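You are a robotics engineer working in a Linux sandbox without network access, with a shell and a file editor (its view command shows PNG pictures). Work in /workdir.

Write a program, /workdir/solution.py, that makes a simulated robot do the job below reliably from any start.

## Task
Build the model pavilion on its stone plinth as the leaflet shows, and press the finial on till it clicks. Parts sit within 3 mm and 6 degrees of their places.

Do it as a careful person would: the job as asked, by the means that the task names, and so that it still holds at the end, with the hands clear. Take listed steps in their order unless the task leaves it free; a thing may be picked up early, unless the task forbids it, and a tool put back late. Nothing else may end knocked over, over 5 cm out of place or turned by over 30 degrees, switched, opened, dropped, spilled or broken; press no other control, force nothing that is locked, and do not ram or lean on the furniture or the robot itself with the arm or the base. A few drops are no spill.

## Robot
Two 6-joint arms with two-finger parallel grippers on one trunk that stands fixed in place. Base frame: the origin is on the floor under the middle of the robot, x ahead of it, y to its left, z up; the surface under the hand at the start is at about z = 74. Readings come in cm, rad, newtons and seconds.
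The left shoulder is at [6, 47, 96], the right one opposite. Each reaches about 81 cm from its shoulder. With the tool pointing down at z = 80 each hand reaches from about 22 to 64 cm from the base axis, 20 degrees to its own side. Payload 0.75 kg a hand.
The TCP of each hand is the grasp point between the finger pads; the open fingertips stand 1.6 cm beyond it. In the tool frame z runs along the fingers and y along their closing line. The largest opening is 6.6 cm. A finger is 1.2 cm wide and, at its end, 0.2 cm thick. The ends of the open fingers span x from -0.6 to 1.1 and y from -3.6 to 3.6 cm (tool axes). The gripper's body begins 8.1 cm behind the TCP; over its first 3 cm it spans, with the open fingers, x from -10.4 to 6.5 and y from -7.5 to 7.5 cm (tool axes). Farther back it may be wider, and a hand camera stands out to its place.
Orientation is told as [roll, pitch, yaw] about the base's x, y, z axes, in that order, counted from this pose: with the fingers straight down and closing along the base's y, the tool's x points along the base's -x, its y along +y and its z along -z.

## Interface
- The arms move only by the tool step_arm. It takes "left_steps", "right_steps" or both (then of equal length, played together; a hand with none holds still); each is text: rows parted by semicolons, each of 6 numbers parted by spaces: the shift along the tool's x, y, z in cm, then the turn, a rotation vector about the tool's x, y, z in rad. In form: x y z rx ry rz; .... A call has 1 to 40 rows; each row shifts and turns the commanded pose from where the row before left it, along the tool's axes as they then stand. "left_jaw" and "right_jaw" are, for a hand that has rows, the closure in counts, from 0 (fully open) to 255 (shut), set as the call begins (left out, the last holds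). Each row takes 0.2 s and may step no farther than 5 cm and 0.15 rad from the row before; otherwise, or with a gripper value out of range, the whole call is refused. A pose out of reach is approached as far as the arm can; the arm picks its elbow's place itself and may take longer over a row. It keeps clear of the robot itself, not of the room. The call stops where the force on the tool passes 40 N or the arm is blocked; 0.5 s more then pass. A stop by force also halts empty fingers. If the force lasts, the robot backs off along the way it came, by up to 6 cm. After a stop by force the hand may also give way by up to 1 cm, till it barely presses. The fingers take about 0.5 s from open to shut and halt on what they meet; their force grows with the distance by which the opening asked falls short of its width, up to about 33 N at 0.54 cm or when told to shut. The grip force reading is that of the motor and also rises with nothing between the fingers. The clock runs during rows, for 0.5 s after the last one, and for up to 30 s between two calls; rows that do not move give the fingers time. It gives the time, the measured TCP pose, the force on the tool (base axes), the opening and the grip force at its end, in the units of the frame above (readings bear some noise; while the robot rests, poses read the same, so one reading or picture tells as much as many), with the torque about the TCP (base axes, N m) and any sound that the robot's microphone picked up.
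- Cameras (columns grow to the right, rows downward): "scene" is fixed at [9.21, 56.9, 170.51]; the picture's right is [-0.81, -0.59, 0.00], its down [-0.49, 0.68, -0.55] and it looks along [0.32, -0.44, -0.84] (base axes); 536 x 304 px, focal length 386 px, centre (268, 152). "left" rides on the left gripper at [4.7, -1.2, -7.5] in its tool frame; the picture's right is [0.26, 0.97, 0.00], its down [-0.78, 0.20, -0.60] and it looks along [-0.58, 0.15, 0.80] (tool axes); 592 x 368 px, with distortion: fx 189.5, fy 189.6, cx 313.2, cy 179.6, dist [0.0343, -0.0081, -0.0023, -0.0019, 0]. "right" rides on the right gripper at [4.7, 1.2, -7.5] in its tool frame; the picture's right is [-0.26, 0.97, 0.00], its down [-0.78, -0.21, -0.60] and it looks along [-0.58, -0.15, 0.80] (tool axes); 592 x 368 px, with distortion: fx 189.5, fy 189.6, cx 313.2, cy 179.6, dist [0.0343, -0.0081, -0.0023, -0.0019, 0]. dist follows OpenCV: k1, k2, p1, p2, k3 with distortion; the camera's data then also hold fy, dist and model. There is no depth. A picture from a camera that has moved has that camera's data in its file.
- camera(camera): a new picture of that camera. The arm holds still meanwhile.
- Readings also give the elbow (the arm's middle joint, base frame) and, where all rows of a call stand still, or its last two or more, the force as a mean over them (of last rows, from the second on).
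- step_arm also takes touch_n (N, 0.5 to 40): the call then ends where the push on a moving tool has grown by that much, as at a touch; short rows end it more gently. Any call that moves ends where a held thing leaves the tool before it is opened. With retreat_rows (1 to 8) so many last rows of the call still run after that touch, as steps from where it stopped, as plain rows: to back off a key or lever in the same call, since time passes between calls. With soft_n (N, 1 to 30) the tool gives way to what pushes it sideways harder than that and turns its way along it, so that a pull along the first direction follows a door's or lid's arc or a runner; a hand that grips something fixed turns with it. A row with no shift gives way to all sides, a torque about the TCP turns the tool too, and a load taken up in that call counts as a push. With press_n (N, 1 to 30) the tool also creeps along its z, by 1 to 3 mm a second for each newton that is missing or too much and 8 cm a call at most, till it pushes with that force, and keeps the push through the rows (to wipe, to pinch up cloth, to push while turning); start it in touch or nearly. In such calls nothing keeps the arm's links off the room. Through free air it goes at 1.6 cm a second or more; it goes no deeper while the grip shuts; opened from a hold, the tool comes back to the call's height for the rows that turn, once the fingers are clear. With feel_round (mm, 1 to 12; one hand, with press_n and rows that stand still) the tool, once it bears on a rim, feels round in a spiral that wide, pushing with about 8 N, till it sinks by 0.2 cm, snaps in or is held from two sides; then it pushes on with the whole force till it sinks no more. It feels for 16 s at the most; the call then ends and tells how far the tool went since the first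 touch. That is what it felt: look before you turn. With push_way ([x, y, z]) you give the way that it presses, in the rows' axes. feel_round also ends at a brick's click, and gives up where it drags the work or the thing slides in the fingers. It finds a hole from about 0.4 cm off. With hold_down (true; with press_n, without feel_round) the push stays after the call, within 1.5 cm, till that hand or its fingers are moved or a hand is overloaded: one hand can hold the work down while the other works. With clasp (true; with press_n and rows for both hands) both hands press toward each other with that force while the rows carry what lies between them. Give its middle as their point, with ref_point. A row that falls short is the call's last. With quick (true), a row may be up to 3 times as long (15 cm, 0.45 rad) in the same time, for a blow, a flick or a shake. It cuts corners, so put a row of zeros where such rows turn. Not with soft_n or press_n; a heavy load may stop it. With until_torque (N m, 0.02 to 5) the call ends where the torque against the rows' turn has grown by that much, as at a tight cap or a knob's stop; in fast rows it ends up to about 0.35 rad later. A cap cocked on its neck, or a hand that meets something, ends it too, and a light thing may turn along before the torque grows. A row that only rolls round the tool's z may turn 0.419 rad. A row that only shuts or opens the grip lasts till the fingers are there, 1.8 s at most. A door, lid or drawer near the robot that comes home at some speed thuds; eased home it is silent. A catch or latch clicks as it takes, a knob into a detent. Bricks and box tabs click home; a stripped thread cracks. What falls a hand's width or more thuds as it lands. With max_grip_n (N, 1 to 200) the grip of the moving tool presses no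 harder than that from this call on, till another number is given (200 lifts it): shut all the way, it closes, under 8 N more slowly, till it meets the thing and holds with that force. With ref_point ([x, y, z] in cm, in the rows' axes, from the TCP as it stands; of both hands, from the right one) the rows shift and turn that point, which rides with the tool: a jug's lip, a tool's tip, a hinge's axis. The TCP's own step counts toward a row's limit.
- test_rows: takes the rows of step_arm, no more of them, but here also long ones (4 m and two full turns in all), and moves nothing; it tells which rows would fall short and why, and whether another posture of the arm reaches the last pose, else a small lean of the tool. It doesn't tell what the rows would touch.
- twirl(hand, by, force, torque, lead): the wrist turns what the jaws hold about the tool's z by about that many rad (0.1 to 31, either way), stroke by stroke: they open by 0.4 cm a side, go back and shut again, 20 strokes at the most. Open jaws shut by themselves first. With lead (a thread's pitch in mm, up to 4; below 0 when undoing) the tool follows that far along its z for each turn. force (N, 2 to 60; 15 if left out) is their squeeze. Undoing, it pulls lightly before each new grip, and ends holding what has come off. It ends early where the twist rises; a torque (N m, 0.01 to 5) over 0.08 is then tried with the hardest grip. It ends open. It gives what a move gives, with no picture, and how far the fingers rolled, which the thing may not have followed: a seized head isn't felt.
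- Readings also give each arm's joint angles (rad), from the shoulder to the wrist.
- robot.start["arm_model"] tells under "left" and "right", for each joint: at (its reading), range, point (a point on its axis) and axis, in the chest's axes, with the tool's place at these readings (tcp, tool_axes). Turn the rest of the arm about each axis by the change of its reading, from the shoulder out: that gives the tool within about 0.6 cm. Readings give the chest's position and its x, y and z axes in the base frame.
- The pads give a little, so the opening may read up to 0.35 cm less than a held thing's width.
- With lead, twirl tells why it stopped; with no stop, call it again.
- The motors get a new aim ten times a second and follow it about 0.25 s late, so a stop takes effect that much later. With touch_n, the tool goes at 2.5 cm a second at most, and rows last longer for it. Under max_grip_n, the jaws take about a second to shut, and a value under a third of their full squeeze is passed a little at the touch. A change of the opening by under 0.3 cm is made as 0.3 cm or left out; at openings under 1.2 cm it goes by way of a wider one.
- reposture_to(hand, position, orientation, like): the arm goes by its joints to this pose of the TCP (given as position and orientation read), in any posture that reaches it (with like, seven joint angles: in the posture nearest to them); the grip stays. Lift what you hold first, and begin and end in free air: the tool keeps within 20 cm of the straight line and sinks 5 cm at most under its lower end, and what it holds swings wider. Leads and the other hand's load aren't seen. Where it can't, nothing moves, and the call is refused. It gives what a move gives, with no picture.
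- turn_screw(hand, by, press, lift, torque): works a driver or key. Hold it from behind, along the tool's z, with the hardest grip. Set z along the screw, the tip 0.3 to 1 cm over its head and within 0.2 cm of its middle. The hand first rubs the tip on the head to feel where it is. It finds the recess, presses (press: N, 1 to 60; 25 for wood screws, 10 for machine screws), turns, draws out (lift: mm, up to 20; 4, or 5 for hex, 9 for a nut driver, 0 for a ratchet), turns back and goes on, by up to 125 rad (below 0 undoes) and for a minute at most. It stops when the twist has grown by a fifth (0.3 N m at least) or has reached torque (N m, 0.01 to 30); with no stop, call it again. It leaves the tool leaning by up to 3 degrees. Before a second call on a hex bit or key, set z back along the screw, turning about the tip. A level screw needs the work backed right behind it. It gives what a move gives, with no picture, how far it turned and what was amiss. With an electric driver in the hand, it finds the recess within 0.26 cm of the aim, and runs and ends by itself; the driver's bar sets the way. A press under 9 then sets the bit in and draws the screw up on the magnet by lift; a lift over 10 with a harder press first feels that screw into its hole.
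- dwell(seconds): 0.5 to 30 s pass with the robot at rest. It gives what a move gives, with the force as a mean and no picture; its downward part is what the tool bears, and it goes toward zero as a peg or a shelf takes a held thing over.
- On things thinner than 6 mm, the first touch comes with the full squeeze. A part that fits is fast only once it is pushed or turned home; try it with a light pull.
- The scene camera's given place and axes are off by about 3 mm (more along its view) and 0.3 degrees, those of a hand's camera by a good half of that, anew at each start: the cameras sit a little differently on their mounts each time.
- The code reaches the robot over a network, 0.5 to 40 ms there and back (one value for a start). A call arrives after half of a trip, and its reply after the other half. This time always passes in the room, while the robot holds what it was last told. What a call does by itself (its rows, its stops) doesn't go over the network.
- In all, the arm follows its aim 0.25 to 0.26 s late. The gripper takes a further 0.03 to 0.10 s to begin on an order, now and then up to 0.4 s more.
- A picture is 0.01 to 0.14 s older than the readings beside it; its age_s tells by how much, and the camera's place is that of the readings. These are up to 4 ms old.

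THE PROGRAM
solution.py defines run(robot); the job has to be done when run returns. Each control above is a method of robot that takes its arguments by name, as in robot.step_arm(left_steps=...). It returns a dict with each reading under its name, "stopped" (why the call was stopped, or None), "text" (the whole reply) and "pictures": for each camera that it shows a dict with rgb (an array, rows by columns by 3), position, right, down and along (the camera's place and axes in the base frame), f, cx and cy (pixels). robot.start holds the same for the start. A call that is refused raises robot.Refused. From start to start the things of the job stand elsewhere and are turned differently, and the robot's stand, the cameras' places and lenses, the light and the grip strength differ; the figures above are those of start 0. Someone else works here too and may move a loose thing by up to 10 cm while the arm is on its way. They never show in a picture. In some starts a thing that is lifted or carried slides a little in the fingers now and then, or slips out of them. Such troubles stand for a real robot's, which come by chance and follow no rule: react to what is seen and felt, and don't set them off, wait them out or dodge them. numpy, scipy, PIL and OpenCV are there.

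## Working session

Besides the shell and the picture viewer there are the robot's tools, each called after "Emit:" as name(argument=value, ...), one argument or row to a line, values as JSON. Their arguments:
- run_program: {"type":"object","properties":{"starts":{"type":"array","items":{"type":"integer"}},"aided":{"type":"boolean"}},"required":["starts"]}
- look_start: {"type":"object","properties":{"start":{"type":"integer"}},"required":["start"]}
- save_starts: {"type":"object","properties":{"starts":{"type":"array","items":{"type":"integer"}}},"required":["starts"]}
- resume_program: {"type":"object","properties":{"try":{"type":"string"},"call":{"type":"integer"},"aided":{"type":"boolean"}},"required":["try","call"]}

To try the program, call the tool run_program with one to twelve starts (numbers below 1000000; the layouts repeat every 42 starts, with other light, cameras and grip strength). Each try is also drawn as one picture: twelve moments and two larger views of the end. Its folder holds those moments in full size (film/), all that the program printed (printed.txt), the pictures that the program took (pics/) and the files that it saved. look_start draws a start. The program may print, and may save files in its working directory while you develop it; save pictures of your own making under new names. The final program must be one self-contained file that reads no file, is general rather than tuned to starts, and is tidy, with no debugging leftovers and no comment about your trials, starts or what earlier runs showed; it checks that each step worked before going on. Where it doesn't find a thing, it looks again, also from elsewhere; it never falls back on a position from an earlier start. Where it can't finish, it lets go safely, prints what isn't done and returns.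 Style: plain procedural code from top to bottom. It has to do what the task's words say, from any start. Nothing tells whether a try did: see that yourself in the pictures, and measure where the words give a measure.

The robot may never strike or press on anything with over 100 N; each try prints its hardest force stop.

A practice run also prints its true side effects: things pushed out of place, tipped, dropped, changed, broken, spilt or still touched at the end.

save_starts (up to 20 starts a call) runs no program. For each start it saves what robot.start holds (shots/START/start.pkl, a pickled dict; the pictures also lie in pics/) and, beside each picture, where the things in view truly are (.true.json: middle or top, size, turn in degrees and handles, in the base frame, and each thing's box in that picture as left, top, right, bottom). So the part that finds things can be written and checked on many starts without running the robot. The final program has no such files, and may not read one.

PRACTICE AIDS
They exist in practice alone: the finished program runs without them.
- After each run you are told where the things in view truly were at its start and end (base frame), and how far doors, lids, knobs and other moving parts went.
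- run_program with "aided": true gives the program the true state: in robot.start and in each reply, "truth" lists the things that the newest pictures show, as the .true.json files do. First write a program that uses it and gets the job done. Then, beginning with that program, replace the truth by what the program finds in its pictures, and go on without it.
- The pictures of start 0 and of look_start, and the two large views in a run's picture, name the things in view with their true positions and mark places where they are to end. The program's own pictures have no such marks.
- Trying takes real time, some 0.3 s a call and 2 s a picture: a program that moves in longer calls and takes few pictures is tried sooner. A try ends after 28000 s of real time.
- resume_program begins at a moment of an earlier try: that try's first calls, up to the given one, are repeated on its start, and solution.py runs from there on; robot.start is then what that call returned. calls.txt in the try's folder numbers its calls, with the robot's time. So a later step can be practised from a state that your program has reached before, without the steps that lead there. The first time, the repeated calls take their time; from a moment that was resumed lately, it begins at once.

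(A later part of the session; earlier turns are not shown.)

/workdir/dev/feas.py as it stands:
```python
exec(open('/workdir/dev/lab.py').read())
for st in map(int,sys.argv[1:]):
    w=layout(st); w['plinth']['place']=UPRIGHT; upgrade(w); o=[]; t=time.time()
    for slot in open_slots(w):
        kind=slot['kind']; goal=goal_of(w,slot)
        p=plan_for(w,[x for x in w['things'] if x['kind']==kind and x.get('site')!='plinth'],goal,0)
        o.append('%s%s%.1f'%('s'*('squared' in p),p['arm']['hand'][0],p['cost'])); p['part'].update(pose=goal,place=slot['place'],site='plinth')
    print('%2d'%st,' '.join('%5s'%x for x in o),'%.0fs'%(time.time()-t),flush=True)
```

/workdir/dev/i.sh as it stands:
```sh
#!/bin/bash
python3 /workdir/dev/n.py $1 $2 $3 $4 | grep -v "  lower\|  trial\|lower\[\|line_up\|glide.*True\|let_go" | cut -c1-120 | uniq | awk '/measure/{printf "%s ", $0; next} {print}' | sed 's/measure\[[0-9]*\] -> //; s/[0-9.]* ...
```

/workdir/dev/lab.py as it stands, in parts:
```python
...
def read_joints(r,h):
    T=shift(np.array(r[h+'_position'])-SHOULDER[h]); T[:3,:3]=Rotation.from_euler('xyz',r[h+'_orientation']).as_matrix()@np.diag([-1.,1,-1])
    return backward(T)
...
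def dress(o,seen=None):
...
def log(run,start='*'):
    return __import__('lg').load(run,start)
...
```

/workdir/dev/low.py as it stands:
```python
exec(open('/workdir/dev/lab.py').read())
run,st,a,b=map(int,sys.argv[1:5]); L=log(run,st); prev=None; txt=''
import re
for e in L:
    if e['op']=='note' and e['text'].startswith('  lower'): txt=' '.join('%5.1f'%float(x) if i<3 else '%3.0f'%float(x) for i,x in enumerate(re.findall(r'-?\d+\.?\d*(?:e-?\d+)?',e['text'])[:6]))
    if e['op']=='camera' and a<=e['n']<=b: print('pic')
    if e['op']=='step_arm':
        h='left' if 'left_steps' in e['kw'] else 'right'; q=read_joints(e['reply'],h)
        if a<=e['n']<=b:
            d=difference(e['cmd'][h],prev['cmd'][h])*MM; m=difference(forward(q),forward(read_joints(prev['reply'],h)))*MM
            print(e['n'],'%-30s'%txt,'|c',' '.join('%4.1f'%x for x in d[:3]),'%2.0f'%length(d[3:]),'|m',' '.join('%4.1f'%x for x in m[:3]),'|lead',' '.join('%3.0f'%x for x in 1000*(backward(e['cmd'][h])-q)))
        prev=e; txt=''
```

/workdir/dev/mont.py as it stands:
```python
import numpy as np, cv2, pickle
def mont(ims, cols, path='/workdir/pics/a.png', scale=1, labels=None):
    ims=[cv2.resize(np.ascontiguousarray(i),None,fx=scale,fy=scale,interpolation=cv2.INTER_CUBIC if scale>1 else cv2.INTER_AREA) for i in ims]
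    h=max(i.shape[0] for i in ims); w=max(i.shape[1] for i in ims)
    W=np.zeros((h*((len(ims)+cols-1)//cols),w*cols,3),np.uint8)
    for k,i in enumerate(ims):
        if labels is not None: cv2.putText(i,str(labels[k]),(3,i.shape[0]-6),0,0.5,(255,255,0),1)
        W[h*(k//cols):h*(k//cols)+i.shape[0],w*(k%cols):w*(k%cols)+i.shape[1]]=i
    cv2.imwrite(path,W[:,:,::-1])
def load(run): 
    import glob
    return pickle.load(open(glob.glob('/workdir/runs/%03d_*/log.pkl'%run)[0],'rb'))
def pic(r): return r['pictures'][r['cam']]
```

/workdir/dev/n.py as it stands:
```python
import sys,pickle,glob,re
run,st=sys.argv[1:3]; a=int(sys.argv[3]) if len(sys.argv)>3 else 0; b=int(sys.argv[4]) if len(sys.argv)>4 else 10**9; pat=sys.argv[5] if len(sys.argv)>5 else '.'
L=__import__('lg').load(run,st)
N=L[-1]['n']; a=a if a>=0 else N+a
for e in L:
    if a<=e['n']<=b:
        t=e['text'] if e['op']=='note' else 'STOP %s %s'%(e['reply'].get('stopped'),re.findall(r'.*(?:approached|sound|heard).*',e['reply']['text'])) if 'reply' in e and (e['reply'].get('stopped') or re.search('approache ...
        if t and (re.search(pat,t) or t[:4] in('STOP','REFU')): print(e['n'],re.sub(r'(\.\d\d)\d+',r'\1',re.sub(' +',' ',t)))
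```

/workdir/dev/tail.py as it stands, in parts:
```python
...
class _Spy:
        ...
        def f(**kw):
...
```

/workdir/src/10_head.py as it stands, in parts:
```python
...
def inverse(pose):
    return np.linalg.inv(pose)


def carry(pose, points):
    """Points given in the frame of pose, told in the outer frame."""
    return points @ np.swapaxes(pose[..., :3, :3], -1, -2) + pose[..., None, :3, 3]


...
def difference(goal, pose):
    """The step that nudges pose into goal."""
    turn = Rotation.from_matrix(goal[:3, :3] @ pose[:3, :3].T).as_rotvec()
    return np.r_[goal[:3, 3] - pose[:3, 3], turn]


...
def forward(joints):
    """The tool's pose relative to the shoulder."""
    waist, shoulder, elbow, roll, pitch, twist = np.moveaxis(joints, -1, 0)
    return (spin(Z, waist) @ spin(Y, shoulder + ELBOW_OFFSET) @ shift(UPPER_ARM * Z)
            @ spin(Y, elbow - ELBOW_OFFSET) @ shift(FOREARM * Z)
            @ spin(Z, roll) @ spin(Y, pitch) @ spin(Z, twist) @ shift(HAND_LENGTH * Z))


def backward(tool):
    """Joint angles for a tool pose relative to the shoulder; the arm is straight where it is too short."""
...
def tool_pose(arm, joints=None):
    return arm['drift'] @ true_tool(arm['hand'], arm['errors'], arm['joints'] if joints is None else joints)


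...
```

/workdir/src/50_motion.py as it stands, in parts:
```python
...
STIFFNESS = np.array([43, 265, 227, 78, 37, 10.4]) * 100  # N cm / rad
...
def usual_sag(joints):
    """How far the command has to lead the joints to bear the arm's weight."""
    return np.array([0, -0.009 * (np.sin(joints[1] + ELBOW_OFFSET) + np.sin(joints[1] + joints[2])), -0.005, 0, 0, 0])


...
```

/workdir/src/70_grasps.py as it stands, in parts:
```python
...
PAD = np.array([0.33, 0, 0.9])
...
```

```bash
cd /workdir; cat dev/e5.py | head -60; cat runs/011_start14/printed.txt | head -60 | cut -c1-200; cd dev; python low.py 31 19 521 600
```

```text
def run(robot):
    for h in ('left','right'): CMD[h] = pose(robot.start, h)
    go(robot,'left',[30,47,100],ori(0))
    F=[]; h='right'
    def rec(tag,r): F.append((tag,h,ik(h,*CMD[h]),ik(h,*pose(r,h)),joints(r,h),r[h+'_ft_force'],r[h+'_torque'],r['time_s']))
    R=ori(45,-30)
    for tag,kw in [('one',{}),('ten',dict(step=0.0101)),('touch',dict(touch_n=20)),('soft',dict(soft_n=25)),('quick',dict(quick=True))]:
        go(robot,h,[50,-3,90],R); go(robot,h,[50,-3,86],R,line=True)
        for k in range(16):
            rec(tag,go(robot,h,[50,-3,86-0.1*k],R,line=True,still=2,**kw))
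    for k in range(16):
        r=robot.reposture_to(hand=h,position=[50,-3,84-0.1*k],orientation=[0,-0.5236,0.7854],like=LAST[h+'_joint angles']); CMD[h]=(np.array([50,-3,84-0.1*k]),R); rec('rep',r)
    print(notes(r))
    pickle.dump(F,open('fric.pkl','wb'))
    go(robot,h,[50,-15,92],ori(-10,-30))
    go(robot,'left',[55,30,95],ori(0,-60))
    for jaw in (0,40,80,120,160,200,230,255):
        for h in ('left','right'):
            r=go(robot,h,*CMD[h],jaw=jaw,still=3); print(jaw,r[h+'_width'],end='; ')
            if jaw in (0,120,200,255): snap(robot,h,'jaw')
    go(robot,'right',[45,-8,92],ori(45,0),jaw=0)
    go(robot,'left',[38,8,90],ori(-45,-55),jaw=0)
    for yaw in (30,75,120,165,-15,-60):
        go(robot,'right',[45,-8,92],ori(yaw,0)); snap(robot,'left','grip')
    go(robot,'left',[30,47,100],ori(0))
    rng=np.random.default_rng(0)
    for h,name,c,dist,zmin in [('right','big',[44.9,-33.4,77],19,83),('right','small',[24.5,-34.1,77],14,82),('right','lantern',[22.8,-44.3,76],13,82),('right','finial',[40.1,-55.9,75],11,78.5),
            ('left','col',[32.5,28.8,82],15,89),('left','rail',[31.2,8.8,78],13,82.5),('left','beam',[36.2,38.4,75],14,79),('left','table',[61.7,19.3,76],13,80.5)]:
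        if name=='col': go(robot,'right',[30,-47,100],ori(0))
        k=0;c=np.array(c); tries=0
        along=np.array([-0.58,0.15 if h=='left' else -0.15,0.8])
        while k<8:
            tries+=1
            az=np.arctan2(*(c-SHOULDER[h])[[1,0]])
            R=Rz(az+rng.uniform(-2.8,2.8))@Ry(-rng.uniform(-0.2,0.7))@DOWN
            v=R@(along+np.array([0.35,0,0.25])*rng.uniform(0,1)); v/=np.linalg.norm(v)
            p=c-v*(dist+tries/500)-R@CAMP[h]
            q=ik(h,p,R)
            if q is None or abs(q[5])>2.7 or q[1]>1.15 or p[2]<zmin or abs(q[3])>1.8 or q[4]<0.4 or q[4]>2 or (p-10*R[:,2])[0]<28: continue
            if h=='left' and name!='col' and np.linalg.norm((p-9*R[:,2])[:2]-[30,25.6])<17: continue
            if k%2 and v[2]<-0.7 and tries<2000: continue
            tries=0
            for qq in (ik(h,*CMD[h]),q):
                qa=qq.copy()
                while fk(h,qa)[0][2]<(92 if h=='left' else 86): qa[1]-=0.03
                go(robot,h,*fk(h,qa),still=0,step=4.5)
            go(robot,h,p,R,still=2); snap(robot,h,name); k+=1
    dump()
[]
0 6.6; 0 6.6; 40 5.59; 40 5.59; 80 4.51; 80 4.51; 120 3.5; 120 3.5; 160 2.5; 160 2.5; 200 1.39; 200 1.39; 230 0.59; 230 0.59; 255 0.0; 255 0.0; solution.py:36: RuntimeWarning: invalid value encountere
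  az=np.arctan2(w[1],w[0]); bend=np.arccos((d*d-L1*L1-L2*L2)/(2*L1*L2))
pic
522                                |c -0.5 -0.9  3.1  9 |m -1.6  1.3  1.5 |lead  -2 -16 -13   2   3   8
523  -1.7   0.7 -18.6   1   3  -2  |c  3.1 -1.4 -2.9  0 |m  1.2  0.8 -1.4 |lead  -6 -12 -15   4   4   4
524   0.9   0.3 -20.2  -7  -2 -13  |c  0.3 -1.1  4.7  0 |m  0.7 -1.9 -0.8 |lead  -4 -23 -12   3   2   4
525   0.9  -1.1 -18.8  -7  -4 -17  |c -2.0  3.2  5.7  0 |m  0.4 -0.6 -1.2 |lead   4 -37  -6   9  -3   1
526  -0.7   0.1 -18.0  -2  -7 -15  |c -0.4  1.1 -2.4  0 |m  0.1 -0.1 -0.2 |lead   5 -31 -10   8  -0   1
527  -1.2   0.8 -16.8   5  -9 -14  |c -0.2 -2.3 -7.8  8 |m  0.6  0.1  1.7 |lead   1 -18  -6   5   6  -8
528  -1.5   0.8 -16.6   5  -9 -10  |c  1.6 -0.5 -2.9  0 |m -0.4 -0.1 -1.5 |lead  -1 -11 -17  -1   5  -2
529  -0.7  -0.2 -18.3  -1 -19  -8  |c -1.1 -1.1 -4.2  0 |m -0.4  0.4 -1.5 |lead  -2 -12  -8   1   3  -4
530  -0.5   0.2 -16.8  -1 -20  -8  |c  0.2  1.2 -0.3  0 |m  0.0  0.1 -0.7 |lead  -0 -11 -12  -0   0  -2
531  -0.1  -0.5 -15.4  -8 -19 -11  |c  0.1 -0.7 -1.2  0 |m -0.5 -0.0 -2.9 |lead  -2 -13 -12  -1   2  -2
532  -0.0  -0.6 -14.7  -8 -19 -11  |c -1.0 -0.6 -5.3  0 |m  0.2  0.1 -0.1 |lead  -2  -8  -7   2   4  -5
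533   0.4   0.1 -11.7  -5 -20 -11  |c -1.2  3.6 -0.3  0 |m  0.2 -0.1  0.0 |lead   5  -6 -11   8  -2 -11
534   0.1  -0.8 -11.7 -12 -18 -11  |c  0.4 -0.6 -0.9  0 |m  0.1  0.1 -0.0 |lead   4  -4 -11   8   0 -12
535   0.1  -0.8 -11.7 -12 -20 -10  |c  2.4 -0.6 15.7 21 |m  0.5 -0.4 -0.1 |lead   0 -26 -13  -4   5   5
pic
pic
538                                |c -2.7  3.0 11.1 29 |m  0.1  2.1  5.0 |lead   5 -45   5   7   2  -8
539                                |c  1.2 -4.4 -2.4 13 |m -1.0 -1.7 -2.6 |lead  -1 -45   3  -0   1   2
pic
pic
542                                |c  0.8 -1.0 -15.1 19 |m  1.5 -1.6 -0.6 |lead   1 -20  -6  -4  -1   6
543   3.2   0.8 -16.1  -3  -5   4  |c -0.3  0.9 -2.0  0 |m  0.0  0.0 -0.6 |lead   2 -15  -7   6   4  -6
544   0.3   0.6 -15.5  -4   1  14  |c  4.3  2.3  7.0  0 |m  2.0  1.2  2.0 |lead   3 -16 -19   7   1  -1
545   0.5   1.0 -14.8   0  -1  15  |c  1.5 -4.1 -3.9  0 |m -0.3  0.6  1.2 |lead  -7  -8 -17   3   9  -2
546   0.0  -0.4 -16.8   9   0  12  |c -3.9  1.8  2.2  0 |m  0.3 -0.9 -0.3 |lead   1 -21  -2   6   4  -4
547   0.6  -1.0 -18.1   5   1  11  |c  1.7 -1.5 -3.9  9 |m -0.1  0.0  0.1 |lead  -2 -13  -9  -5  -1   7
548  -0.2  -1.0 -17.8   1  -0  14  |c -0.5  0.8  4.0  0 |m -0.2  0.1 -0.5 |lead  -1 -22  -7  -8  -4  16
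549  -0.1  -0.9 -17.9   1  -1  14  |c -0.8  1.8  3.2  0 |m  0.3 -0.6 -1.2 |lead   3 -28  -7  -6  -2  15
550  -0.2  -0.7 -17.4   2   3  12  |c  2.1 -3.2 -6.1  0 |m -0.4  0.5  0.5 |lead  -4 -15 -11  -2   1   6
551  -0.8   0.2 -16.1  10   2  17  |c  0.6  0.4 -4.8  0 |m  0.3  0.1 -3.1 |lead  -3 -11 -14  -1   0   2
552   0.0  -0.2 -16.7   6   1  12  |c -4.3 -1.5 -4.5  0 |m -0.6 -0.8  0.5 |lead  -1 -16   4  -2  -5   4
553   0.2  -0.5 -13.6   6  -3  12  |c  1.1 -1.2 -0.6  0 |m -0.1 -0.1 -0.0 |lead  -4 -12  -1 -11  -3  10
554  -0.3  -1.2 -14.1 -11  -0  12  |c  4.8 -0.2  6.5  0 |m  0.3  0.1 -0.0 |lead  -7 -14 -17 -15  -9  19
555  -0.3  -1.1 -14.1 -11  -1  14  |c -1.0  0.2 -4.1  0 |m  0.2 -0.6  0.1 |lead  -5  -6 -16  -5  -4   6
556  -0.2  -0.5 -14.1  -2  -2   7  |c  0.1 -0.2 -1.6  0 |m  0.2 -0.1  0.0 |lead  -6  -3 -18  -8  -3   7
557  -0.8  -0.2 -14.2  -2  -2   9  |c -1.2  2.6 12.3 16 |m  0.0 -0.2  0.1 |lead   0 -24  -9   9  -2  -5
pic
pic
560                                |c -6.1  6.2 12.9 27 |m -4.0  4.1  2.3 |lead   1 -42  -4  -4   6   7
561                                |c  5.7 -5.1 -1.7  5 |m -0.4 -0.4 -0.2 |lead  -9 -31 -19  -5   6   9
562                                |c  1.6 -2.1 -0.5  5 |m  2.6 -4.2 -0.2 |lead  -4 -30 -20  -2   2  12
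563                                |c -2.8  5.9  2.6  5 |m -0.4  1.2  0.1 |lead   3 -32 -23  -2   0  12
pic
pic
566                                |c  0.5 -4.9 -16.8 29 |m  1.4 -0.6 -0.4 |lead  -1 -16 -12  -2  -4   5
567   3.4   0.2 -16.3  -1 -18   4  |c  1.7 -2.5 -0.7  0 |m -0.3 -0.6 -0.8 |lead  -5 -13 -17  -1   0  10
568   1.4  -0.6 -15.9  -2 -13   9  |c -1.2  2.5 -0.5  0 |m  0.6 -0.3 -0.4 |lead   0 -13 -16  -1  -2   8
569   0.5   0.3 -15.1   1  -6   6  |c -0.5 -0.9 -3.1  0 |m  0.0 -0.0 -0.5 |lead  -1 -11 -12   5   2  -3
570   0.1   0.0 -14.7   0  -8  10  |c -1.1 -0.3 -2.7  0 |m  0.1  0.1 -0.0 |lead  -1 -10  -7   5   1  -2
571   0.3  -0.0 -14.2  -0 -10  10  |c  1.1  1.4  1.9  0 |m -0.0  0.0 -0.0 |lead   0  -9 -18  -7  -4  12
572   0.1  -0.8 -14.2  -7  -8  10  |c -0.0  0.3 -0.4  0 |m  0.0  0.0  0.0 |lead   1  -8 -18  -6  -4  12
573   0.1  -0.8 -14.2  -7  -8  12  |c  1.5 -0.2 11.7 19 |m  0.1  0.1  0.0 |lead  -0 -25 -15   4   0   1
pic
pic
576                                |c -1.9  5.9 17.4 27 |m -1.6  1.3  3.3 |lead   6 -39 -21  15   4  -7
pic
pic
579                                |c -1.7 -2.8 -19.7 25 |m  1.5  0.0  2.9 |lead   3 -12 -14  -2   7   1
580  -1.2   1.3 -17.3   3  -1  -6  |c  2.1  0.1  2.7  0 |m -0.0  1.1  1.6 |lead   0 -12 -21 -10   1  14
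581  -1.8  -1.1 -20.3 -10  -6   0  |c -2.9 -1.6  0.7  0 |m -1.0 -1.1 -2.9 |lead   1 -24  -6  -6   5   6
582  -1.2  -2.1 -21.9 -13  -3  -4  |c -1.0  4.9  3.1  0 |m -1.8  1.5 -1.9 |lead   6 -26 -17  -5  -1  11
583  -1.1  -0.2 -19.0  -9  -6  -2  |c  1.1 -2.9 -9.1  9 |m  0.7  0.1  1.3 |lead   1 -11 -16  -4   1   5
584   1.2   0.8 -17.0  -2  -5  -3  |c  0.6 -0.2 -3.8  0 |m -0.7 -0.3 -4.4 |lead   1  -9 -21   0   1   1
585   0.5  -0.3 -18.3  -7  -3   0  |c  0.4  1.8  3.2  0 |m  1.8  0.5  2.8 |lead   4 -12 -18   1  -3   6
586   0.8   0.8 -13.9  -3  -4  -2  |c  1.2 -3.6  3.6  0 |m -0.9  0.5 -2.1 |lead  -4 -22 -12  -0   7   6
587  -0.3  -1.2 -16.7  -7  -0  -2  |c -2.0  3.8  4.8  0 |m  0.5 -0.6 -0.8 |lead   4 -33 -10  -1   1  10
588   0.6   0.1 -14.6   3   1  -4  |c -1.4 -0.6 -4.7  0 |m  0.3 -0.9 -0.4 |lead   5 -27  -4   8   7  -7
589  -0.1   0.4 -13.7   6   0  -0  |c -2.0  0.2 -5.3  0 |m -0.9  0.6  0.3 |lead   5 -20  -3   5  10  -5
590  -0.6   0.8 -13.3   6  -4   3  |c  5.1 -4.4 -4.5  0 |m -0.6 -0.1 -0.2 |lead  -5  -4 -22  -7   7  11
591   0.1   0.3 -13.6  -2  -1   6  |c -3.1  4.6 -1.7  0 |m  1.0 -0.5 -0.4 |lead   6  -5 -18   1   3  -3
592   0.0   0.4 -13.5  -6   3  -1  |c  2.4 -2.1 11.8 13 |m  0.6 -0.6 -0.4 |lead   2 -26 -14  -7   1   7
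pic
pic
595                                |c -3.0  3.5 12.7 15 |m -1.9  4.2  6.3 |lead   1 -40  -3  -4   7  10
596                                |c  0.9 -8.2 -24.7 38 |m  0.4 -2.1 -4.1 |lead  -6 -12   4   7   9  -1
597                                |c  0.7  2.5 21.8 33 |m -0.1 -1.8  0.0 |lead  -1 -42   1   7   7  -8
598                                |c  0.9  1.9 -5.1  7 |m -1.0  1.0  0.8 |lead  -1 -24 -15  12   7  -7
599                                |c  2.2 -0.4  1.2 11 |m  2.5  0.5  3.0 |lead  -1 -24 -11  16   5  -8
600                                |c -2.8 -1.4 -0.8  6 |m -0.2 -0.9 -0.3 |lead  -1 -32   2   4   5  -7
```

```bash
cd /workdir/dev; (python feas.py $(seq 0 39) > /tmp/feas_031.txt 2>&1 &); ./i.sh 31 10 840 1130 | grep -v "^[0-9]* height" | cut -c1-150; python mv.py 31 10
```

```text
849 [0.72 0.73 0.7 ] 849 height 0.04 [ 0.17 -0.10 -0.44 -6.78 -3.82 1.06]
849 insert[822] right column@ -> True
854 [0.82 0.72 0.79] 854 height 0.02 [ 0.15 0.01 -0.24 0.35 0.23 -16.93]
854 seat[812] right column@ -> None
854 fill[789] column@ -> True
854 plan_for[854] [4] 0.00 -> plan(2.98 right beam@[30.2 15.3 74. ])
856 travel[854] left [ 0. -0.35 1.75 0. 1.45 0. ] -> True
858 travel[854] right [ 1.01 0.77 1.51 1.13 0.53 -1.71] 6.60 -> True
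859 [0.69 1. ] 866 close_on[859] right beam@[30.1 15.2 74. ] 3.20 -> True
868 pick_up[854] plan(2.98 right beam@[30.1 15.2 76.6]) -> True
868 move_on [ 2.42 10.69 inf]
870 travel[868] right [ 0.36 0.93 0.8 0.73 1.29 -1.52] -> True
871 [0.71 1. ] 871 grip [ -8.29 3.42 3.06 -35.20 -18.01 -37.72]
875 travel[873] left [-0.82 0.66 1.25 0.01 0.35 1.5 ] 6.60 -> True
875 watch[873] right beam@ -> True
877 [0.69 0.68 0.82] 877 height 1.75 [ 2.75 3.32 16.85 -15.69 92.94 -45.09]
877 insert 1 0 0. [ 3.20 -2.88 -16.85 93.51 11.84 45.09]
881 [0.57 0.77 0.85] 881 height 1.66 [ 0.93 0.15 16.18 -8.22 -11.45 -5.46 ]
881 insert 1 0 0. [ 0.12 -0.93 -16.18 -11.14 8.64 5.46 ]
889 [0.57 0.67 0.85] 889 height 1.47 [ -0.04 0.87 14.37 -5.88 -18.71 -3.75]
889 insert 1 1 0. [ 0.87 0.00 -14.37 -18.45 6.65 3.75]
894 [0.61 0.68 0.85] 894 height 1.53 [ 0.71 1.00 14.79 -11.05 4.39 -3.09]
894 insert 1 0 0. [ 0.97 -0.75 -14.79 4.80 10.88 3.09]
901 [0.58 0.67 0.85] 901 height 1.41 [ 0.97 0.02 13.11 -18.77 -13.37 5.06]
901 insert 1 1 0. [ -0.01 -0.97 -13.11 -12.67 19.25 -5.06]
905 [0.56 0.68 0.89] 905 height 1.83 [ 1.10 0.88 17.48 15.17 10.49 3.97]
905 insert 1 0 0. [ 0.84 -1.13 -17.48 9.99 -15.51 -3.97]
916 [0.59 0.68 0.83] 916 height 1.62 [ 0.45 1.10 15.19 17.75 20.77 2.93]
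916 insert 1 1 0. [ 1.09 -0.48 -15.19 20.28 -18.31 -2.93]
920 [0.57 0.66 0.85] 920 height 1.71 [ -0.86 0.29 16.60 10.14 -10.22 11.34]
920 insert 1 0 0. [ 0.32 0.85 -16.60 -10.56 -9.78 -11.34]
935 [0.63 0.65 0.81] 935 height 1.61 [-0.21 -0.04 15.30 15.85 2.50 8.77]
935 insert 1 1 0. [ -0.03 0.21 -15.30 2.18 -15.90 -8.77]
941 [0.6 0.66 0.84] 941 height 1.56 [-1.16 -1.43 15.41 -4.09 5.81 -5.25]
941 insert 1 0 0. [ -1.39 1.20 -15.41 5.93 3.92 5.25]
952 insert[875] right beam@ -> False
954 seat[868] right beam@ -> None
954 move_on [ 3.59 10.69 inf]
956 travel[954] right [ 0.35 0.84 0.97 0.77 1.16 -1.65] -> True
957 [0.79 1. ] 957 grip [ 1.21 0.76 -3.15 40.51 -0.08 -44.52]
961 travel[959] left [-0.91 0.89 0.94 0.48 0.38 -0.39] 6.60 -> True
961 watch[959] right beam@ -> True
963 [0.54 0.79 0.87] 963 height 1.84 [ -1.66 -0.59 18.31 -1.84 -30.07 6.04 ]
963 insert 1 0 0. [ -0.54 1.68 -18.31 -30.00 2.78 -6.04 ]
974 [0.32 0.77 0.88] 974 height 1.72 [-0.31 -1.62 16.94 5.10 -1.58 1.60]
974 insert 1 1 0. [ -1.61 0.36 -16.94 -1.74 -5.05 -1.60]
978 [0.31 0.77 0.86] 978 height 1.66 [-1.18 -1.09 16.60 0.43 30.58 6.28]
978 insert 1 0 0. [ -1.05 1.22 -16.60 30.55 -1.51 -6.28]
988 [0.4 0.78 0.83] 988 height 1.88 [-3.11 2.30 17.09 31.36 29.39 32.22]
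988 insert 1 1 0. [ 2.39 3.04 -17.09 28.49 -32.18 -32.22]
992 [0.49 0.77 0.78] 992 height 1.98 [-2.00 0.94 18.06 32.66 8.76 5.24]
992 insert 1 0 0. [ 1.02 1.96 -18.06 7.42 -32.98 -5.24]
1005 [0.08 0.82 0.75] 1005 insert[961] right beam@ -> False
1007 seat[954] right beam@ -> None
1007 move_on [ 3.99 10.69 inf]
1009 travel[1007] right [ 0.38 0.83 0.97 0.7 1.13 -1.54] -> True
1010 [0.29 1. ] 1010 grip [0. 0. 0. 0. 0. 0.]
1014 travel[1012] left [-0.72 0.81 1.28 -2.12 0.53 -1.84] 6.60 -> True
1014 watch[1012] right beam@ -> True
1016 [0.13 0.81 0.85] 1016 insert[1014] right beam@ -> False
1017 seat[1007] right beam@ -> None
1017 move_on [ 4.89 10.69 inf]
1019 travel[1017] right [ 0.35 0.9 0.85 0.73 1.24 -1.6 ] -> True
1020 [0.24 1. ] 1020 grip [0. 0. 0. 0. 0. 0.]
1024 travel[1021] left [-0.76 0.9 0.94 -0.44 0.55 2.49] 6.60 -> True
1024 watch[1021] right beam@ -> True
1026 [0.11 0.62 0.82] 1026 insert[1024] right beam@ -> False
1028 seat[1017] right beam@ -> None
1028 move_on [ 6.90 10.69 inf]
1030 travel[1028] right [ 0.36 0.93 0.79 0.7 1.29 -1.58] -> True
1031 [0.23 1. ] 1031 grip [0. 0. 0. 0. 0. 0.]
1037 travel[1035] left [-0.94 0.99 0.67 0.6 0.75 -2.14] 6.60 -> True
1037 watch[1035] right beam@ -> True
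1039 [0.08 0.75 0.68] 1039 insert[1037] right beam@ -> False
1041 seat[1028] right beam@ -> None
1041 move_on [ 7.90 10.69 inf]
1043 travel[1041] left [ 0. -0.35 1.75 0. 1.45 0. ] -> True
1045 travel[1041] right [-0.48 0.76 1.55 0.66 1.33 -2.52] -> True
1046 [0.28 1. ] 1046 grip [0. 0. 0. 0. 0. 0.]
1054 put_down[1041] right -> True
1054 set_aside[1041] right -> None
1054 plan_for[1054] [4] 1.40 -> plan(2.83 right beam@[ 48. -50. 74.5])
1056 travel[1054] right [-0.6 0.97 1.28 0.73 1.69 -2.52] 6.60 -> True
1057 [0.37 1. ] 1063 close_on[1057] right beam@[ 48.3 -49.9 74.5] 3.20 -> True
1065 pick_up[1054] plan(2.83 right beam@[ 48.3 -49.9 77.5]) -> True
1065 move_on [ 2.25 10.63 inf]
1067 travel[1065] right [ 0.31 0.93 0.92 1.04 1.26 -1.77] -> True
1068 [0.53 1. ] 1068 grip [ -0.42 0.22 3.29 24.86 -36.54 9.04]
1072 travel[1070] left [-0.89 1.04 0.54 0.39 0.68 -1.28] 6.60 -> True
1072 watch[1070] right beam@ -> True
1074 [0.58 0.63 0.61] 1074 height 2.27 [ -3.00 -4.98 21.88 -19.88 111.83 54.53]
1074 insert 1 0 0. [ -4.89 3.15 -21.88 112.36 16.62 -54.53]
1078 [0.54 0.61 0.5 ] 1078 height 1.83 [ 0.60 2.15 17.75 10.57 5.15 -11.06]
1078 insert 1 0 0. [ 2.13 -0.67 -17.75 4.77 -10.75 11.06]
1094 [0.52 0.53 0.6 ] 1094 height 4.79 [ 3.09 -1.07 -19.63 -514.42 12.59 -25.21]
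1094 insert 1 1 0. [ -1.13 -3.07 19.63 22.87 514.06 25.21]
1099 [0.58 0.59 0.46] 1099 height 1.98 [ 3.03 -7.51 18.09 -31.76 1.1 -78.36]
1099 insert 1 0 0. [ -7.61 -2.74 -18.09 2.29 31.69 78.36]
1104 [0.55 0.59 0.63] 1104 height 1.91 [ -2.60 1.78 18.76 -7.30 -13.63 25.08]
1104 insert 1 0 0. [ 1.79 2.59 -18.76 -13.61 7.34 -25.08]
1119 [0.5 0.59 0.55] 1119 height 1.54 [-0.84 -1.03 14.04 24.97 3.2 20.43]
1119 insert 1 1 0. [ -1.00 0.87 -14.04 2.31 -25.06 -20.43]
1123 [0.52 0.6 0.48] 1123 height 1.57 [ -0.86 1.71 15.06 -12.19 -5.32 4.75 ]
1123 insert 1 0 0. [ 1.73 0.84 -15.06 -5.13 12.27 -4.75 ]
```

```bash
cd /workdir/dev; python show.py 31:10 beam big full raw 859 871 876 877 934 935
```

```text
(no output)
```

View /workdir/pics/a.png

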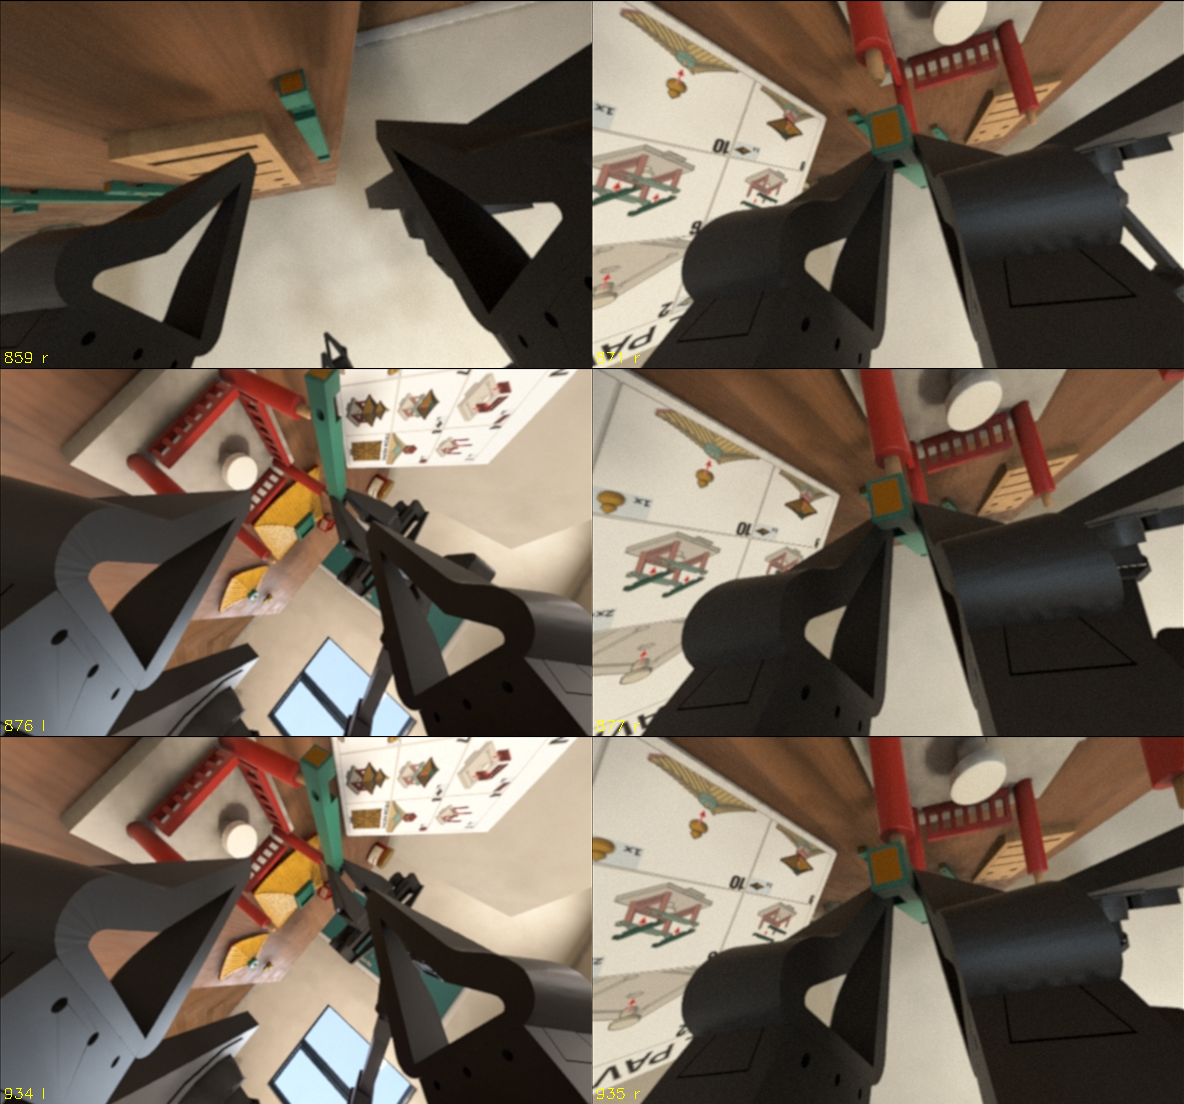

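```bash
cd /workdir/dev; python show.py 31:10 any big zoom 859 871 876 877 962 963
```

```text
(no output)
```

View /workdir/pics/a.png

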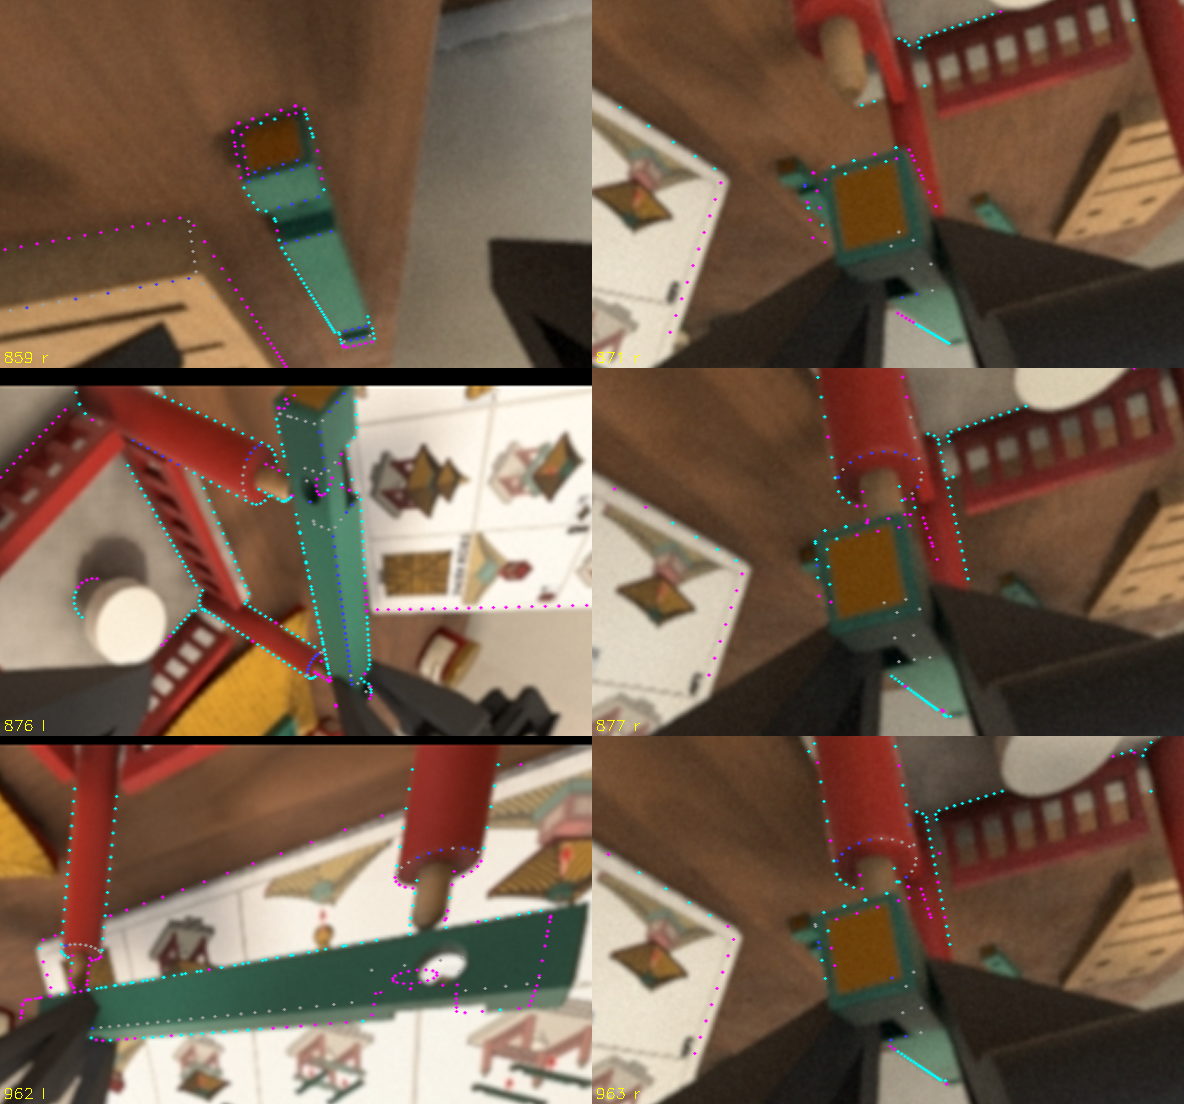

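```bash
cd /workdir/dev; cat > wd.py <<'E'
"""wd.py run starts: widths after each close_on, and the miss of the tool as the fingers shut"""
exec(open('/workdir/dev/lab.py').read())
for st in sys.argv[2:]:
    L=log(int(sys.argv[1]),st); last=None; o=[]
    for e in L:
        if e['op']=='step_arm' and 'reply' in e: last=e
        if e['op']=='note' and e['text'].startswith('close_on') and 'True' in e['text']:
            t=e['text'].split(); o.append('%s%d:%.2f(%d)'%(t[2][:2],e['n'],last['reply'][t[1]+'_width'],e['n']-int(t[0][9:-1])))
    print(st,' '.join(o))
E
python wd.py 31 1 4 10 15 18 19 20 21; python n.py 31 10 856 871; python - <<'E'
exec(open('/workdir/dev/lab.py').read())
L=log(31,10)
w=dress([e for e in L if e['op']=='fit' and e['n']==859][0]['world']); f=[e for e in L if e['op']=='fit' and e['n']==859][0]; part=w['things'][f['part']]; a=w['arms']['right']
for e in L:
    if e['op']=='step_arm' and 858<=e['n']<=868:
        T=inverse(part['pose'])@tool_pose(a,read_joints(e['reply'],'right')); print(e['n'],carry(T,PAD[None])[0],T[:3,1],T[:3,2],e['reply']['right_width'],e['reply']['right_ft_force'])
E
```

```text
1 ta73:3.64(3) ra146:0.49(6) ra526:0.49(4) ra702:0.48(6) ra720:0.48(9) co799:1.45(6) co868:1.45(7) co999:1.45(4) co1055:1.45(4) be1115:1.51(6) be1163:1.51(8) be1204:1.51(4) be1281:1.51(3) be1295:1.51(5) be1319:1.51(6) la1425:5.17(3) la1476:4.11(5) sm1516:2.26(7) fi1569:1.30(13)
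4 ta74:3.64(4) ra134:0.48(5) ra147:0.48(4) ra201:0.48(6) ra545:0.48(3) co657:1.44(6) co869:1.44(5) co916:1.44(3) co960:1.46(5) be1041:1.52(3) be1082:1.52(4) be1121:1.52(3) be1133:1.28(3) be1374:1.52(3) be1425:1.52(3) la1533:5.16(5) la1588:4.12(4) sm1635:2.24(6) fi1684:1.32(6)
10 ta76:3.63(4) ra140:0.48(9) ra152:0.48(3) ra215:0.48(3) ra227:0.48(3) ra483:0.48(5) ra495:0.48(3) co608:1.48(4) co622:1.44(4) co683:1.44(3) co696:1.44(4) co752:1.44(9) co797:1.44(3) co809:1.44(3) be866:1.29(7) be1063:1.29(6)
15 ta76:3.66(4) ra117:0.49(4) ra168:0.49(3) ra224:0.49(4) ra236:0.48(3) co297:1.46(5) co337:1.45(7) co386:1.46(5) co429:1.45(3) be485:1.51(4) be530:1.51(5) be542:1.28(3) be588:1.51(6) be672:1.51(4) la738:5.17(3) la780:4.11(5)
18 ta101:3.64(3) ra137:0.49(3) ra195:0.49(4) ra244:0.49(3) co414:1.46(4) co512:1.46(6) co583:1.46(6) co641:1.33(6) be724:1.51(3) be767:1.51(3) be815:1.51(3) be921:1.51(3) be1000:1.51(6) la1100:5.17(5) la1116:5.19(3) la1135:5.19(3) la1154:5.17(5) la1175:5.17(3) la1191:5.17(3) la1209:5.19(3) la1228:5.19(3) la1244:5.17(3) la1263:5.17(5) la1285:5.17(6) la1301:5.19(3)
19 ta73:3.64(3) ta97:3.61(3) ra135:0.49(3) ra204:0.48(10) ra378:0.49(6) co503:1.45(3) co722:1.45(7) co766:1.45(4) co827:1.45(5) be926:1.51(4) be938:1.51(3) be988:1.51(6) be1000:1.27(3) be1043:1.51(3) be1058:1.30(3)
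20 ta75:3.63(5) ta110:3.65(5) ra153:0.51(6) ra198:0.51(3) ra258:0.51(6) ra270:0.51(3) co332:1.47(5) co388:1.47(6) co440:1.47(6) co452:1.47(3) co503:1.47(4) be567:1.54(7) be579:1.52(3) be621:1.52(5) be772:1.52(3) be906:1.52(4) be925:1.54(4) be937:1.30(3) be1071:1.30(6)
21 ta73:3.63(3) ta99:3.65(7) ra140:0.49(3) ra241:0.49(4) ra302:0.49(6) ra314:0.48(3) co368:1.46(3) co482:1.46(5) co529:1.46(3) co588:1.46(4) co604:1.46(7) be752:1.51(6) be765:1.52(4) be804:1.51(3) be816:1.27(3) be866:1.52(8) be878:1.51(3) be893:1.27(3)
856 travel[854] left [ 0. -0.35 1.75 0. 1.45 0. ] -> True 0.1s
858 travel[854] right [ 1.01 0.77 1.51 1.13 0.53 -1.71] 6.60 -> True 0.4s
859 measure[858] -> [0.69 1. ] 0.1s
862 glide[859] right 0.30 3.20 -> True 0.0s
865 glide[862] right 0.17 -> True 0.0s
866 close_on[859] right beam@[30.1 15.2 74. ] 3.20 -> True 0.0s
867 glide[866] right -> True 0.0s
868 glide[867] right -> True 0.0s
868 pick_up[854] plan(2.98 right beam@[30.1 15.2 76.6]) -> True 0.5s
868  move_on [ 2.42 10.69 inf]
870 travel[868] right [ 0.36 0.93 0.8 0.73 1.29 -1.52] -> True 0.3s
871  trial 2 [0.26 1. ] [2.67 0. ] 1.00
871  trial 3 [0.70 1. ] [2.77 0. ] 1.43
871 measure[870] -> [0.71 1. ] 0.1s
871  grip [ -8.29 3.42 3.06 -35.20 -18.01 -37.72]
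858 [ 7.958 -0.385  4.893] [ 0.008 -1.     0.001] [-0.7   -0.006 -0.714] 6.55 [0.2, 2.2, 2.1]
860 [ 6.13  -0.422  0.947] [-0.001 -1.     0.022] [-0.688 -0.016 -0.726] 3.15 [-4.3, -8.6, 5.5]
861 [ 5.889 -0.245  1.355] [ 0.004 -1.     0.008] [-0.693 -0.008 -0.72 ] 3.15 [0.6, -1.1, -4.2]
862 [ 5.509 -0.164  2.599] [-0.001 -1.     0.015] [-0.707 -0.009 -0.707] 3.15 [-1.0, -0.7, -4.3]
863 [3.556 0.15  1.509] [-0.002 -1.    -0.009] [-0.71   0.008 -0.704] 3.15 [-4.5, -9.0, 4.0]
864 [3.587 0.096 1.282] [ 0.002 -1.    -0.004] [-0.715  0.001 -0.699] 3.15 [-0.5, -0.3, 2.6]
865 [3.726 0.023 0.901] [ 0.003 -1.     0.   ] [-0.708 -0.002 -0.706] 3.15 [-2.1, -5.1, 3.2]
866 [3.721 0.046 0.911] [ 0.001 -1.    -0.001] [-0.708 -0.    -0.706] 1.29 [0.2, -2.3, 1.0]
867 [3.949 0.008 1.137] [-0.003 -1.     0.004] [-0.699 -0.001 -0.715] 1.29 [3.9, 6.3, -6.0]
868 [3.785 0.013 3.562] [-0.001 -1.     0.006] [-0.705 -0.003 -0.709] 1.29 [3.6, 5.7, -6.1]
```

```bash
cd /workdir/dev; cat > ft.py <<'E'
exec(open('/workdir/dev/lab.py').read())
def jac(q):
    here,*m=forward(q+1e-4*np.eye(7,6,-1)); return np.array([difference(p,here) for p in m])/1e-4
run,st,a,b=map(int,sys.argv[1:5]); L=log(run,st); pq={}
for e in L:
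    if e['op'] in('step_arm','reposture_to') and 'reply' in e:
        h=e['kw'].get('hand') or ('left' if 'left_steps' in e['kw'] else 'right'); r=e['reply']; q=read_joints(r,h)
        if a<=e['n']<=b:
            t=-jac(q)@np.r_[r[h+'_ft_force'],100*np.array(r[h+'_torque'])]/STIFFNESS; lead=backward(e['cmd'][h])-q
            f=lambda v:' '.join('%4.0f'%x for x in np.clip(1000*v,-999,999))
            print(e['n'],e['op'][0],h[0],'mv',f(q-pq[h]),'| t/K',f(t),'| lead-t/K',f(lead-t-usual_sag(q)))
        pq[h]=q
E
python ft.py 31 10 855 900; cat /tmp/feas_031.txt
```

```text
855 r l mv    0    0    1   -4   -0    5 | t/K   25    3   -4   -2  -31    0 | lead-t/K  -20    3  -13    3   33   -7
856 s l mv  721 -999  613  999  631  999 | t/K    2    0    8    3   34   12 | lead-t/K   10   -6  -10   -6  -32    2
857 r r mv    1    0    0   -0    1    1 | t/K  -16   -4    2    5   30    4 | lead-t/K   21  -14    6  -14  -24    4
858 s r mv -150  -39 -232  999 -796 -999 | t/K  -10    5    6   -4   -1   -4 | lead-t/K    2    7   -7   15    2   -8
860 s r mv   23  130 -115  -11  -13   41 | t/K  -12    5   -7    4  -31    9 | lead-t/K   20    2   -1    5   29  -11
861 s r mv    1   -4   -4    4   -5  -13 | t/K   12  -10   -7    5    1    3 | lead-t/K   -6  -14   -3    6   -0   -8
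862 s r mv   -0  -18   -3    2   11   15 | t/K   -7  -11   -8    4   -2   -3 | lead-t/K    9  -14   -1    1   -1   -1
863 s r mv   22   68  -97  -44  -21   51 | t/K  -15    2   -9    4  -34    4 | lead-t/K   20    2    0    9   34  -14
864 s r mv   -3    6    1   29    6  -30 | t/K   -3    6    3   -2   -1   -4 | lead-t/K   -1    0   -3   -2    1   10
865 s r mv    0    5   -1  -13    1   12 | t/K   -2    3   -3    1  -18    0 | lead-t/K   11   -0    1  -11   13   18
866 s r mv    0   -0    1    0   -2   -0 | t/K   14    1   -1    1   -2    3 | lead-t/K   -6    2   -2  -12   -0   15
867 s r mv    0  -11    5  -40    4   45 | t/K   19   -8    2    1   28    7 | lead-t/K  -16  -14    2   12  -29  -14
868 s r mv   -0  -49    9  -50   21   60 | t/K   17   -9    1    2   25   12 | lead-t/K  -13  -19    6   10  -27  -22
869 r r mv    1   -4    3    5   -2   -5 | t/K   18   -5    7   -2   37    4 | lead-t/K  -15  -19   -2    9  -37  -10
870 s r mv -693   35 -501 -281  749   12 | t/K  -42   -3  -11    1  -66   -7 | lead-t/K   41   18  -20    3   76   11
872 s r mv    0   -6   66    5  -71  -13 | t/K   38    0   12   -4   80   -7 | lead-t/K  -45  -21  -11   14  -81    1
873 s r mv   -7   -5    7    7   -4   -9 | t/K   34   -0   11   -4   76   -2 | lead-t/K  -40  -25   -7    8  -77    3
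874 r l mv    3    0   -1   -2    2    3 | t/K    2    1    4    2   17    7 | lead-t/K    8   -7   -5   -3  -17    4
875 s l mv -815  999 -496   -1 -999  999 | t/K   -4   -1  -10    1  -38    8 | lead-t/K   -1    7   -7    4   37  -11
878 s r mv   -5  -43  100   31  -73 -145 | t/K   32   -0   12   -5   73   -7 | lead-t/K  -39  -24  -11   13  -71    2
879 s r mv   -0    1   -9    3    6   -5 | t/K  -16   -4   -6    3  -23   -8 | lead-t/K   17   -6  -12    6   28    2
882 s r mv   -0    0   -2   -3    9   -3 | t/K  -18   -3   -7    3  -32   -3 | lead-t/K   18    3    3    5   32    1
883 s r mv    0    4   -0   -1   -6   -1 | t/K  -33    2   -8    1  -56   -5 | lead-t/K   33    3    7   12   52   -5
884 s r mv   -0   -0    3    9   -3   -6 | t/K  -14    2   -3    1  -30   -4 | lead-t/K   14    5   -2    3   30   -0
885 s r mv   -0    1   -0    2    0   -1 | t/K  -17    2   -5    1  -43   -7 | lead-t/K   17    5   -0    1   42    3
886 s r mv    0    1   -1   -0    0    0 | t/K  -25    4   -4   -1  -43   -3 | lead-t/K   29    4   -4    2   41    4
887 s r mv    0   -0    1    2   -5   -1 | t/K   33    0    9   -2   52   -5 | lead-t/K  -34   -9  -17   10  -47    9
890 s r mv   -8   10  -27    5   32   14 | t/K  -51   -4  -13    6  -65    4 | lead-t/K   48   13   -4   -2   67    3
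891 s r mv    6    4    2   -5   -2    8 | t/K    7    9    6   -5    3    5 | lead-t/K   -0   -3   -2    9   -5   -7
892 s r mv    0    0   -4   -1    1   -3 | t/K   -9   -9   -3    2   12  -10 | lead-t/K    1  -17   -3    7  -16   -1
895 s r mv   -1   -0    3   -0   -1   -4 | t/K   27    6   11   -6   45   -5 | lead-t/K  -27   -8   -7    8  -44    1
896 s r mv    0   -1    1    1   -1   -2 | t/K    1    7    4   -4   -3   -5 | lead-t/K   -4    1   -9    5    6    1
897 s r mv   -0    1   -2    0    1   -2 | t/K  -21    6    2   -5  -10   -4 | lead-t/K   18    5   -9    7   12    0
898 s r mv   -0   -1    1   -0   -2   -2 | t/K  -22    4   -0   -3  -21   -5 | lead-t/K   17   10  -10    5   26    2
899 s r mv   -0    1   -1    1    1   -3 | t/K   18    4    7   -5   26  -10 | lead-t/K  -19  -17   -1   11  -32    6
 0  l0.8  l1.2  l0.2  l0.6  l0.3  l0.4  l0.3  l0.4  l0.4  l0.6  l1.3  l0.8  r0.2  r0.4  r0.2  r0.4 3s
 1  l0.2  l0.6  l0.2  l2.2  l0.4  l1.5  l0.3  l0.8  l1.1  r3.7  l0.7 sl2.0  r0.2  r0.2  r0.2  r1.2 7s
 2  r0.3  l0.2  l5.7  l2.1  l0.4  l0.3  l2.4  l0.7  l3.3  l3.2  l0.7 sl2.2  r0.5  r0.3  r0.2  r0.5 5s
 3  l0.2  l2.2  l0.4  l0.4  l0.9  l0.4  l0.5  l0.5  l2.2  l0.4  l0.6  l0.4  r0.3  r0.3  r0.8  r0.4 3s
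 4  l0.2  l2.2  l0.6  l0.9  l1.0  l0.4  l0.4  l0.3  l1.0  l0.6  l2.5  l1.7  r0.4  r0.2  r0.4  r0.4 3s
 5  l0.7  l0.2  l0.2  l0.9  l0.4  l0.3  l0.7  l0.8  l0.7  l0.4  l0.3  l0.4  r0.3  r0.2  r0.4  r0.4 3s
 6  l0.2  l0.4  l0.3  l0.8  l0.4  l0.4  l0.4  l0.6  l0.7  l0.7  l0.3  l0.3  r0.3  r0.6  r0.2  r0.4 3s
 7  r0.2  r0.7  l2.0  l2.4  l0.6  r1.2  l0.3  l2.2  l2.6 sl4.0  l2.3  l2.2  r0.2  r0.4  r0.2  r0.4 4s
 8  l0.2  l0.2  l0.2  l2.2  l0.3  l0.3  l0.5  l0.4  l0.4  r0.9  l0.6  l0.6  r0.2  r0.2  r0.2  r0.4 3s
 9  l0.5  linf  r0.8  l0.3  r1.1  l0.5  l0.4  l0.3  l5.9  l1.4  l2.5  l0.9  r0.9  r2.1  r0.6  r0.5 4s
10  r1.7  l4.7  l2.2  l2.1  l2.6  l2.5  l0.5  l2.1  r3.0 sl3.6  l2.5  l1.9  r0.2  r0.2  r0.2  r0.4 4s
11  l2.2  r1.9  r0.2  l2.6  r0.4  r0.5  r0.8  r1.1  l2.8  l1.8  l2.3  l2.3  r0.2  r0.3  r0.2  r0.4 4s
12  l0.2  l1.9  l1.4  l1.3  l0.9  l0.4  l0.4  l0.4  l1.7  l0.4  l1.2  l0.4  r0.5  l0.4  r0.7  r0.4 3s
```

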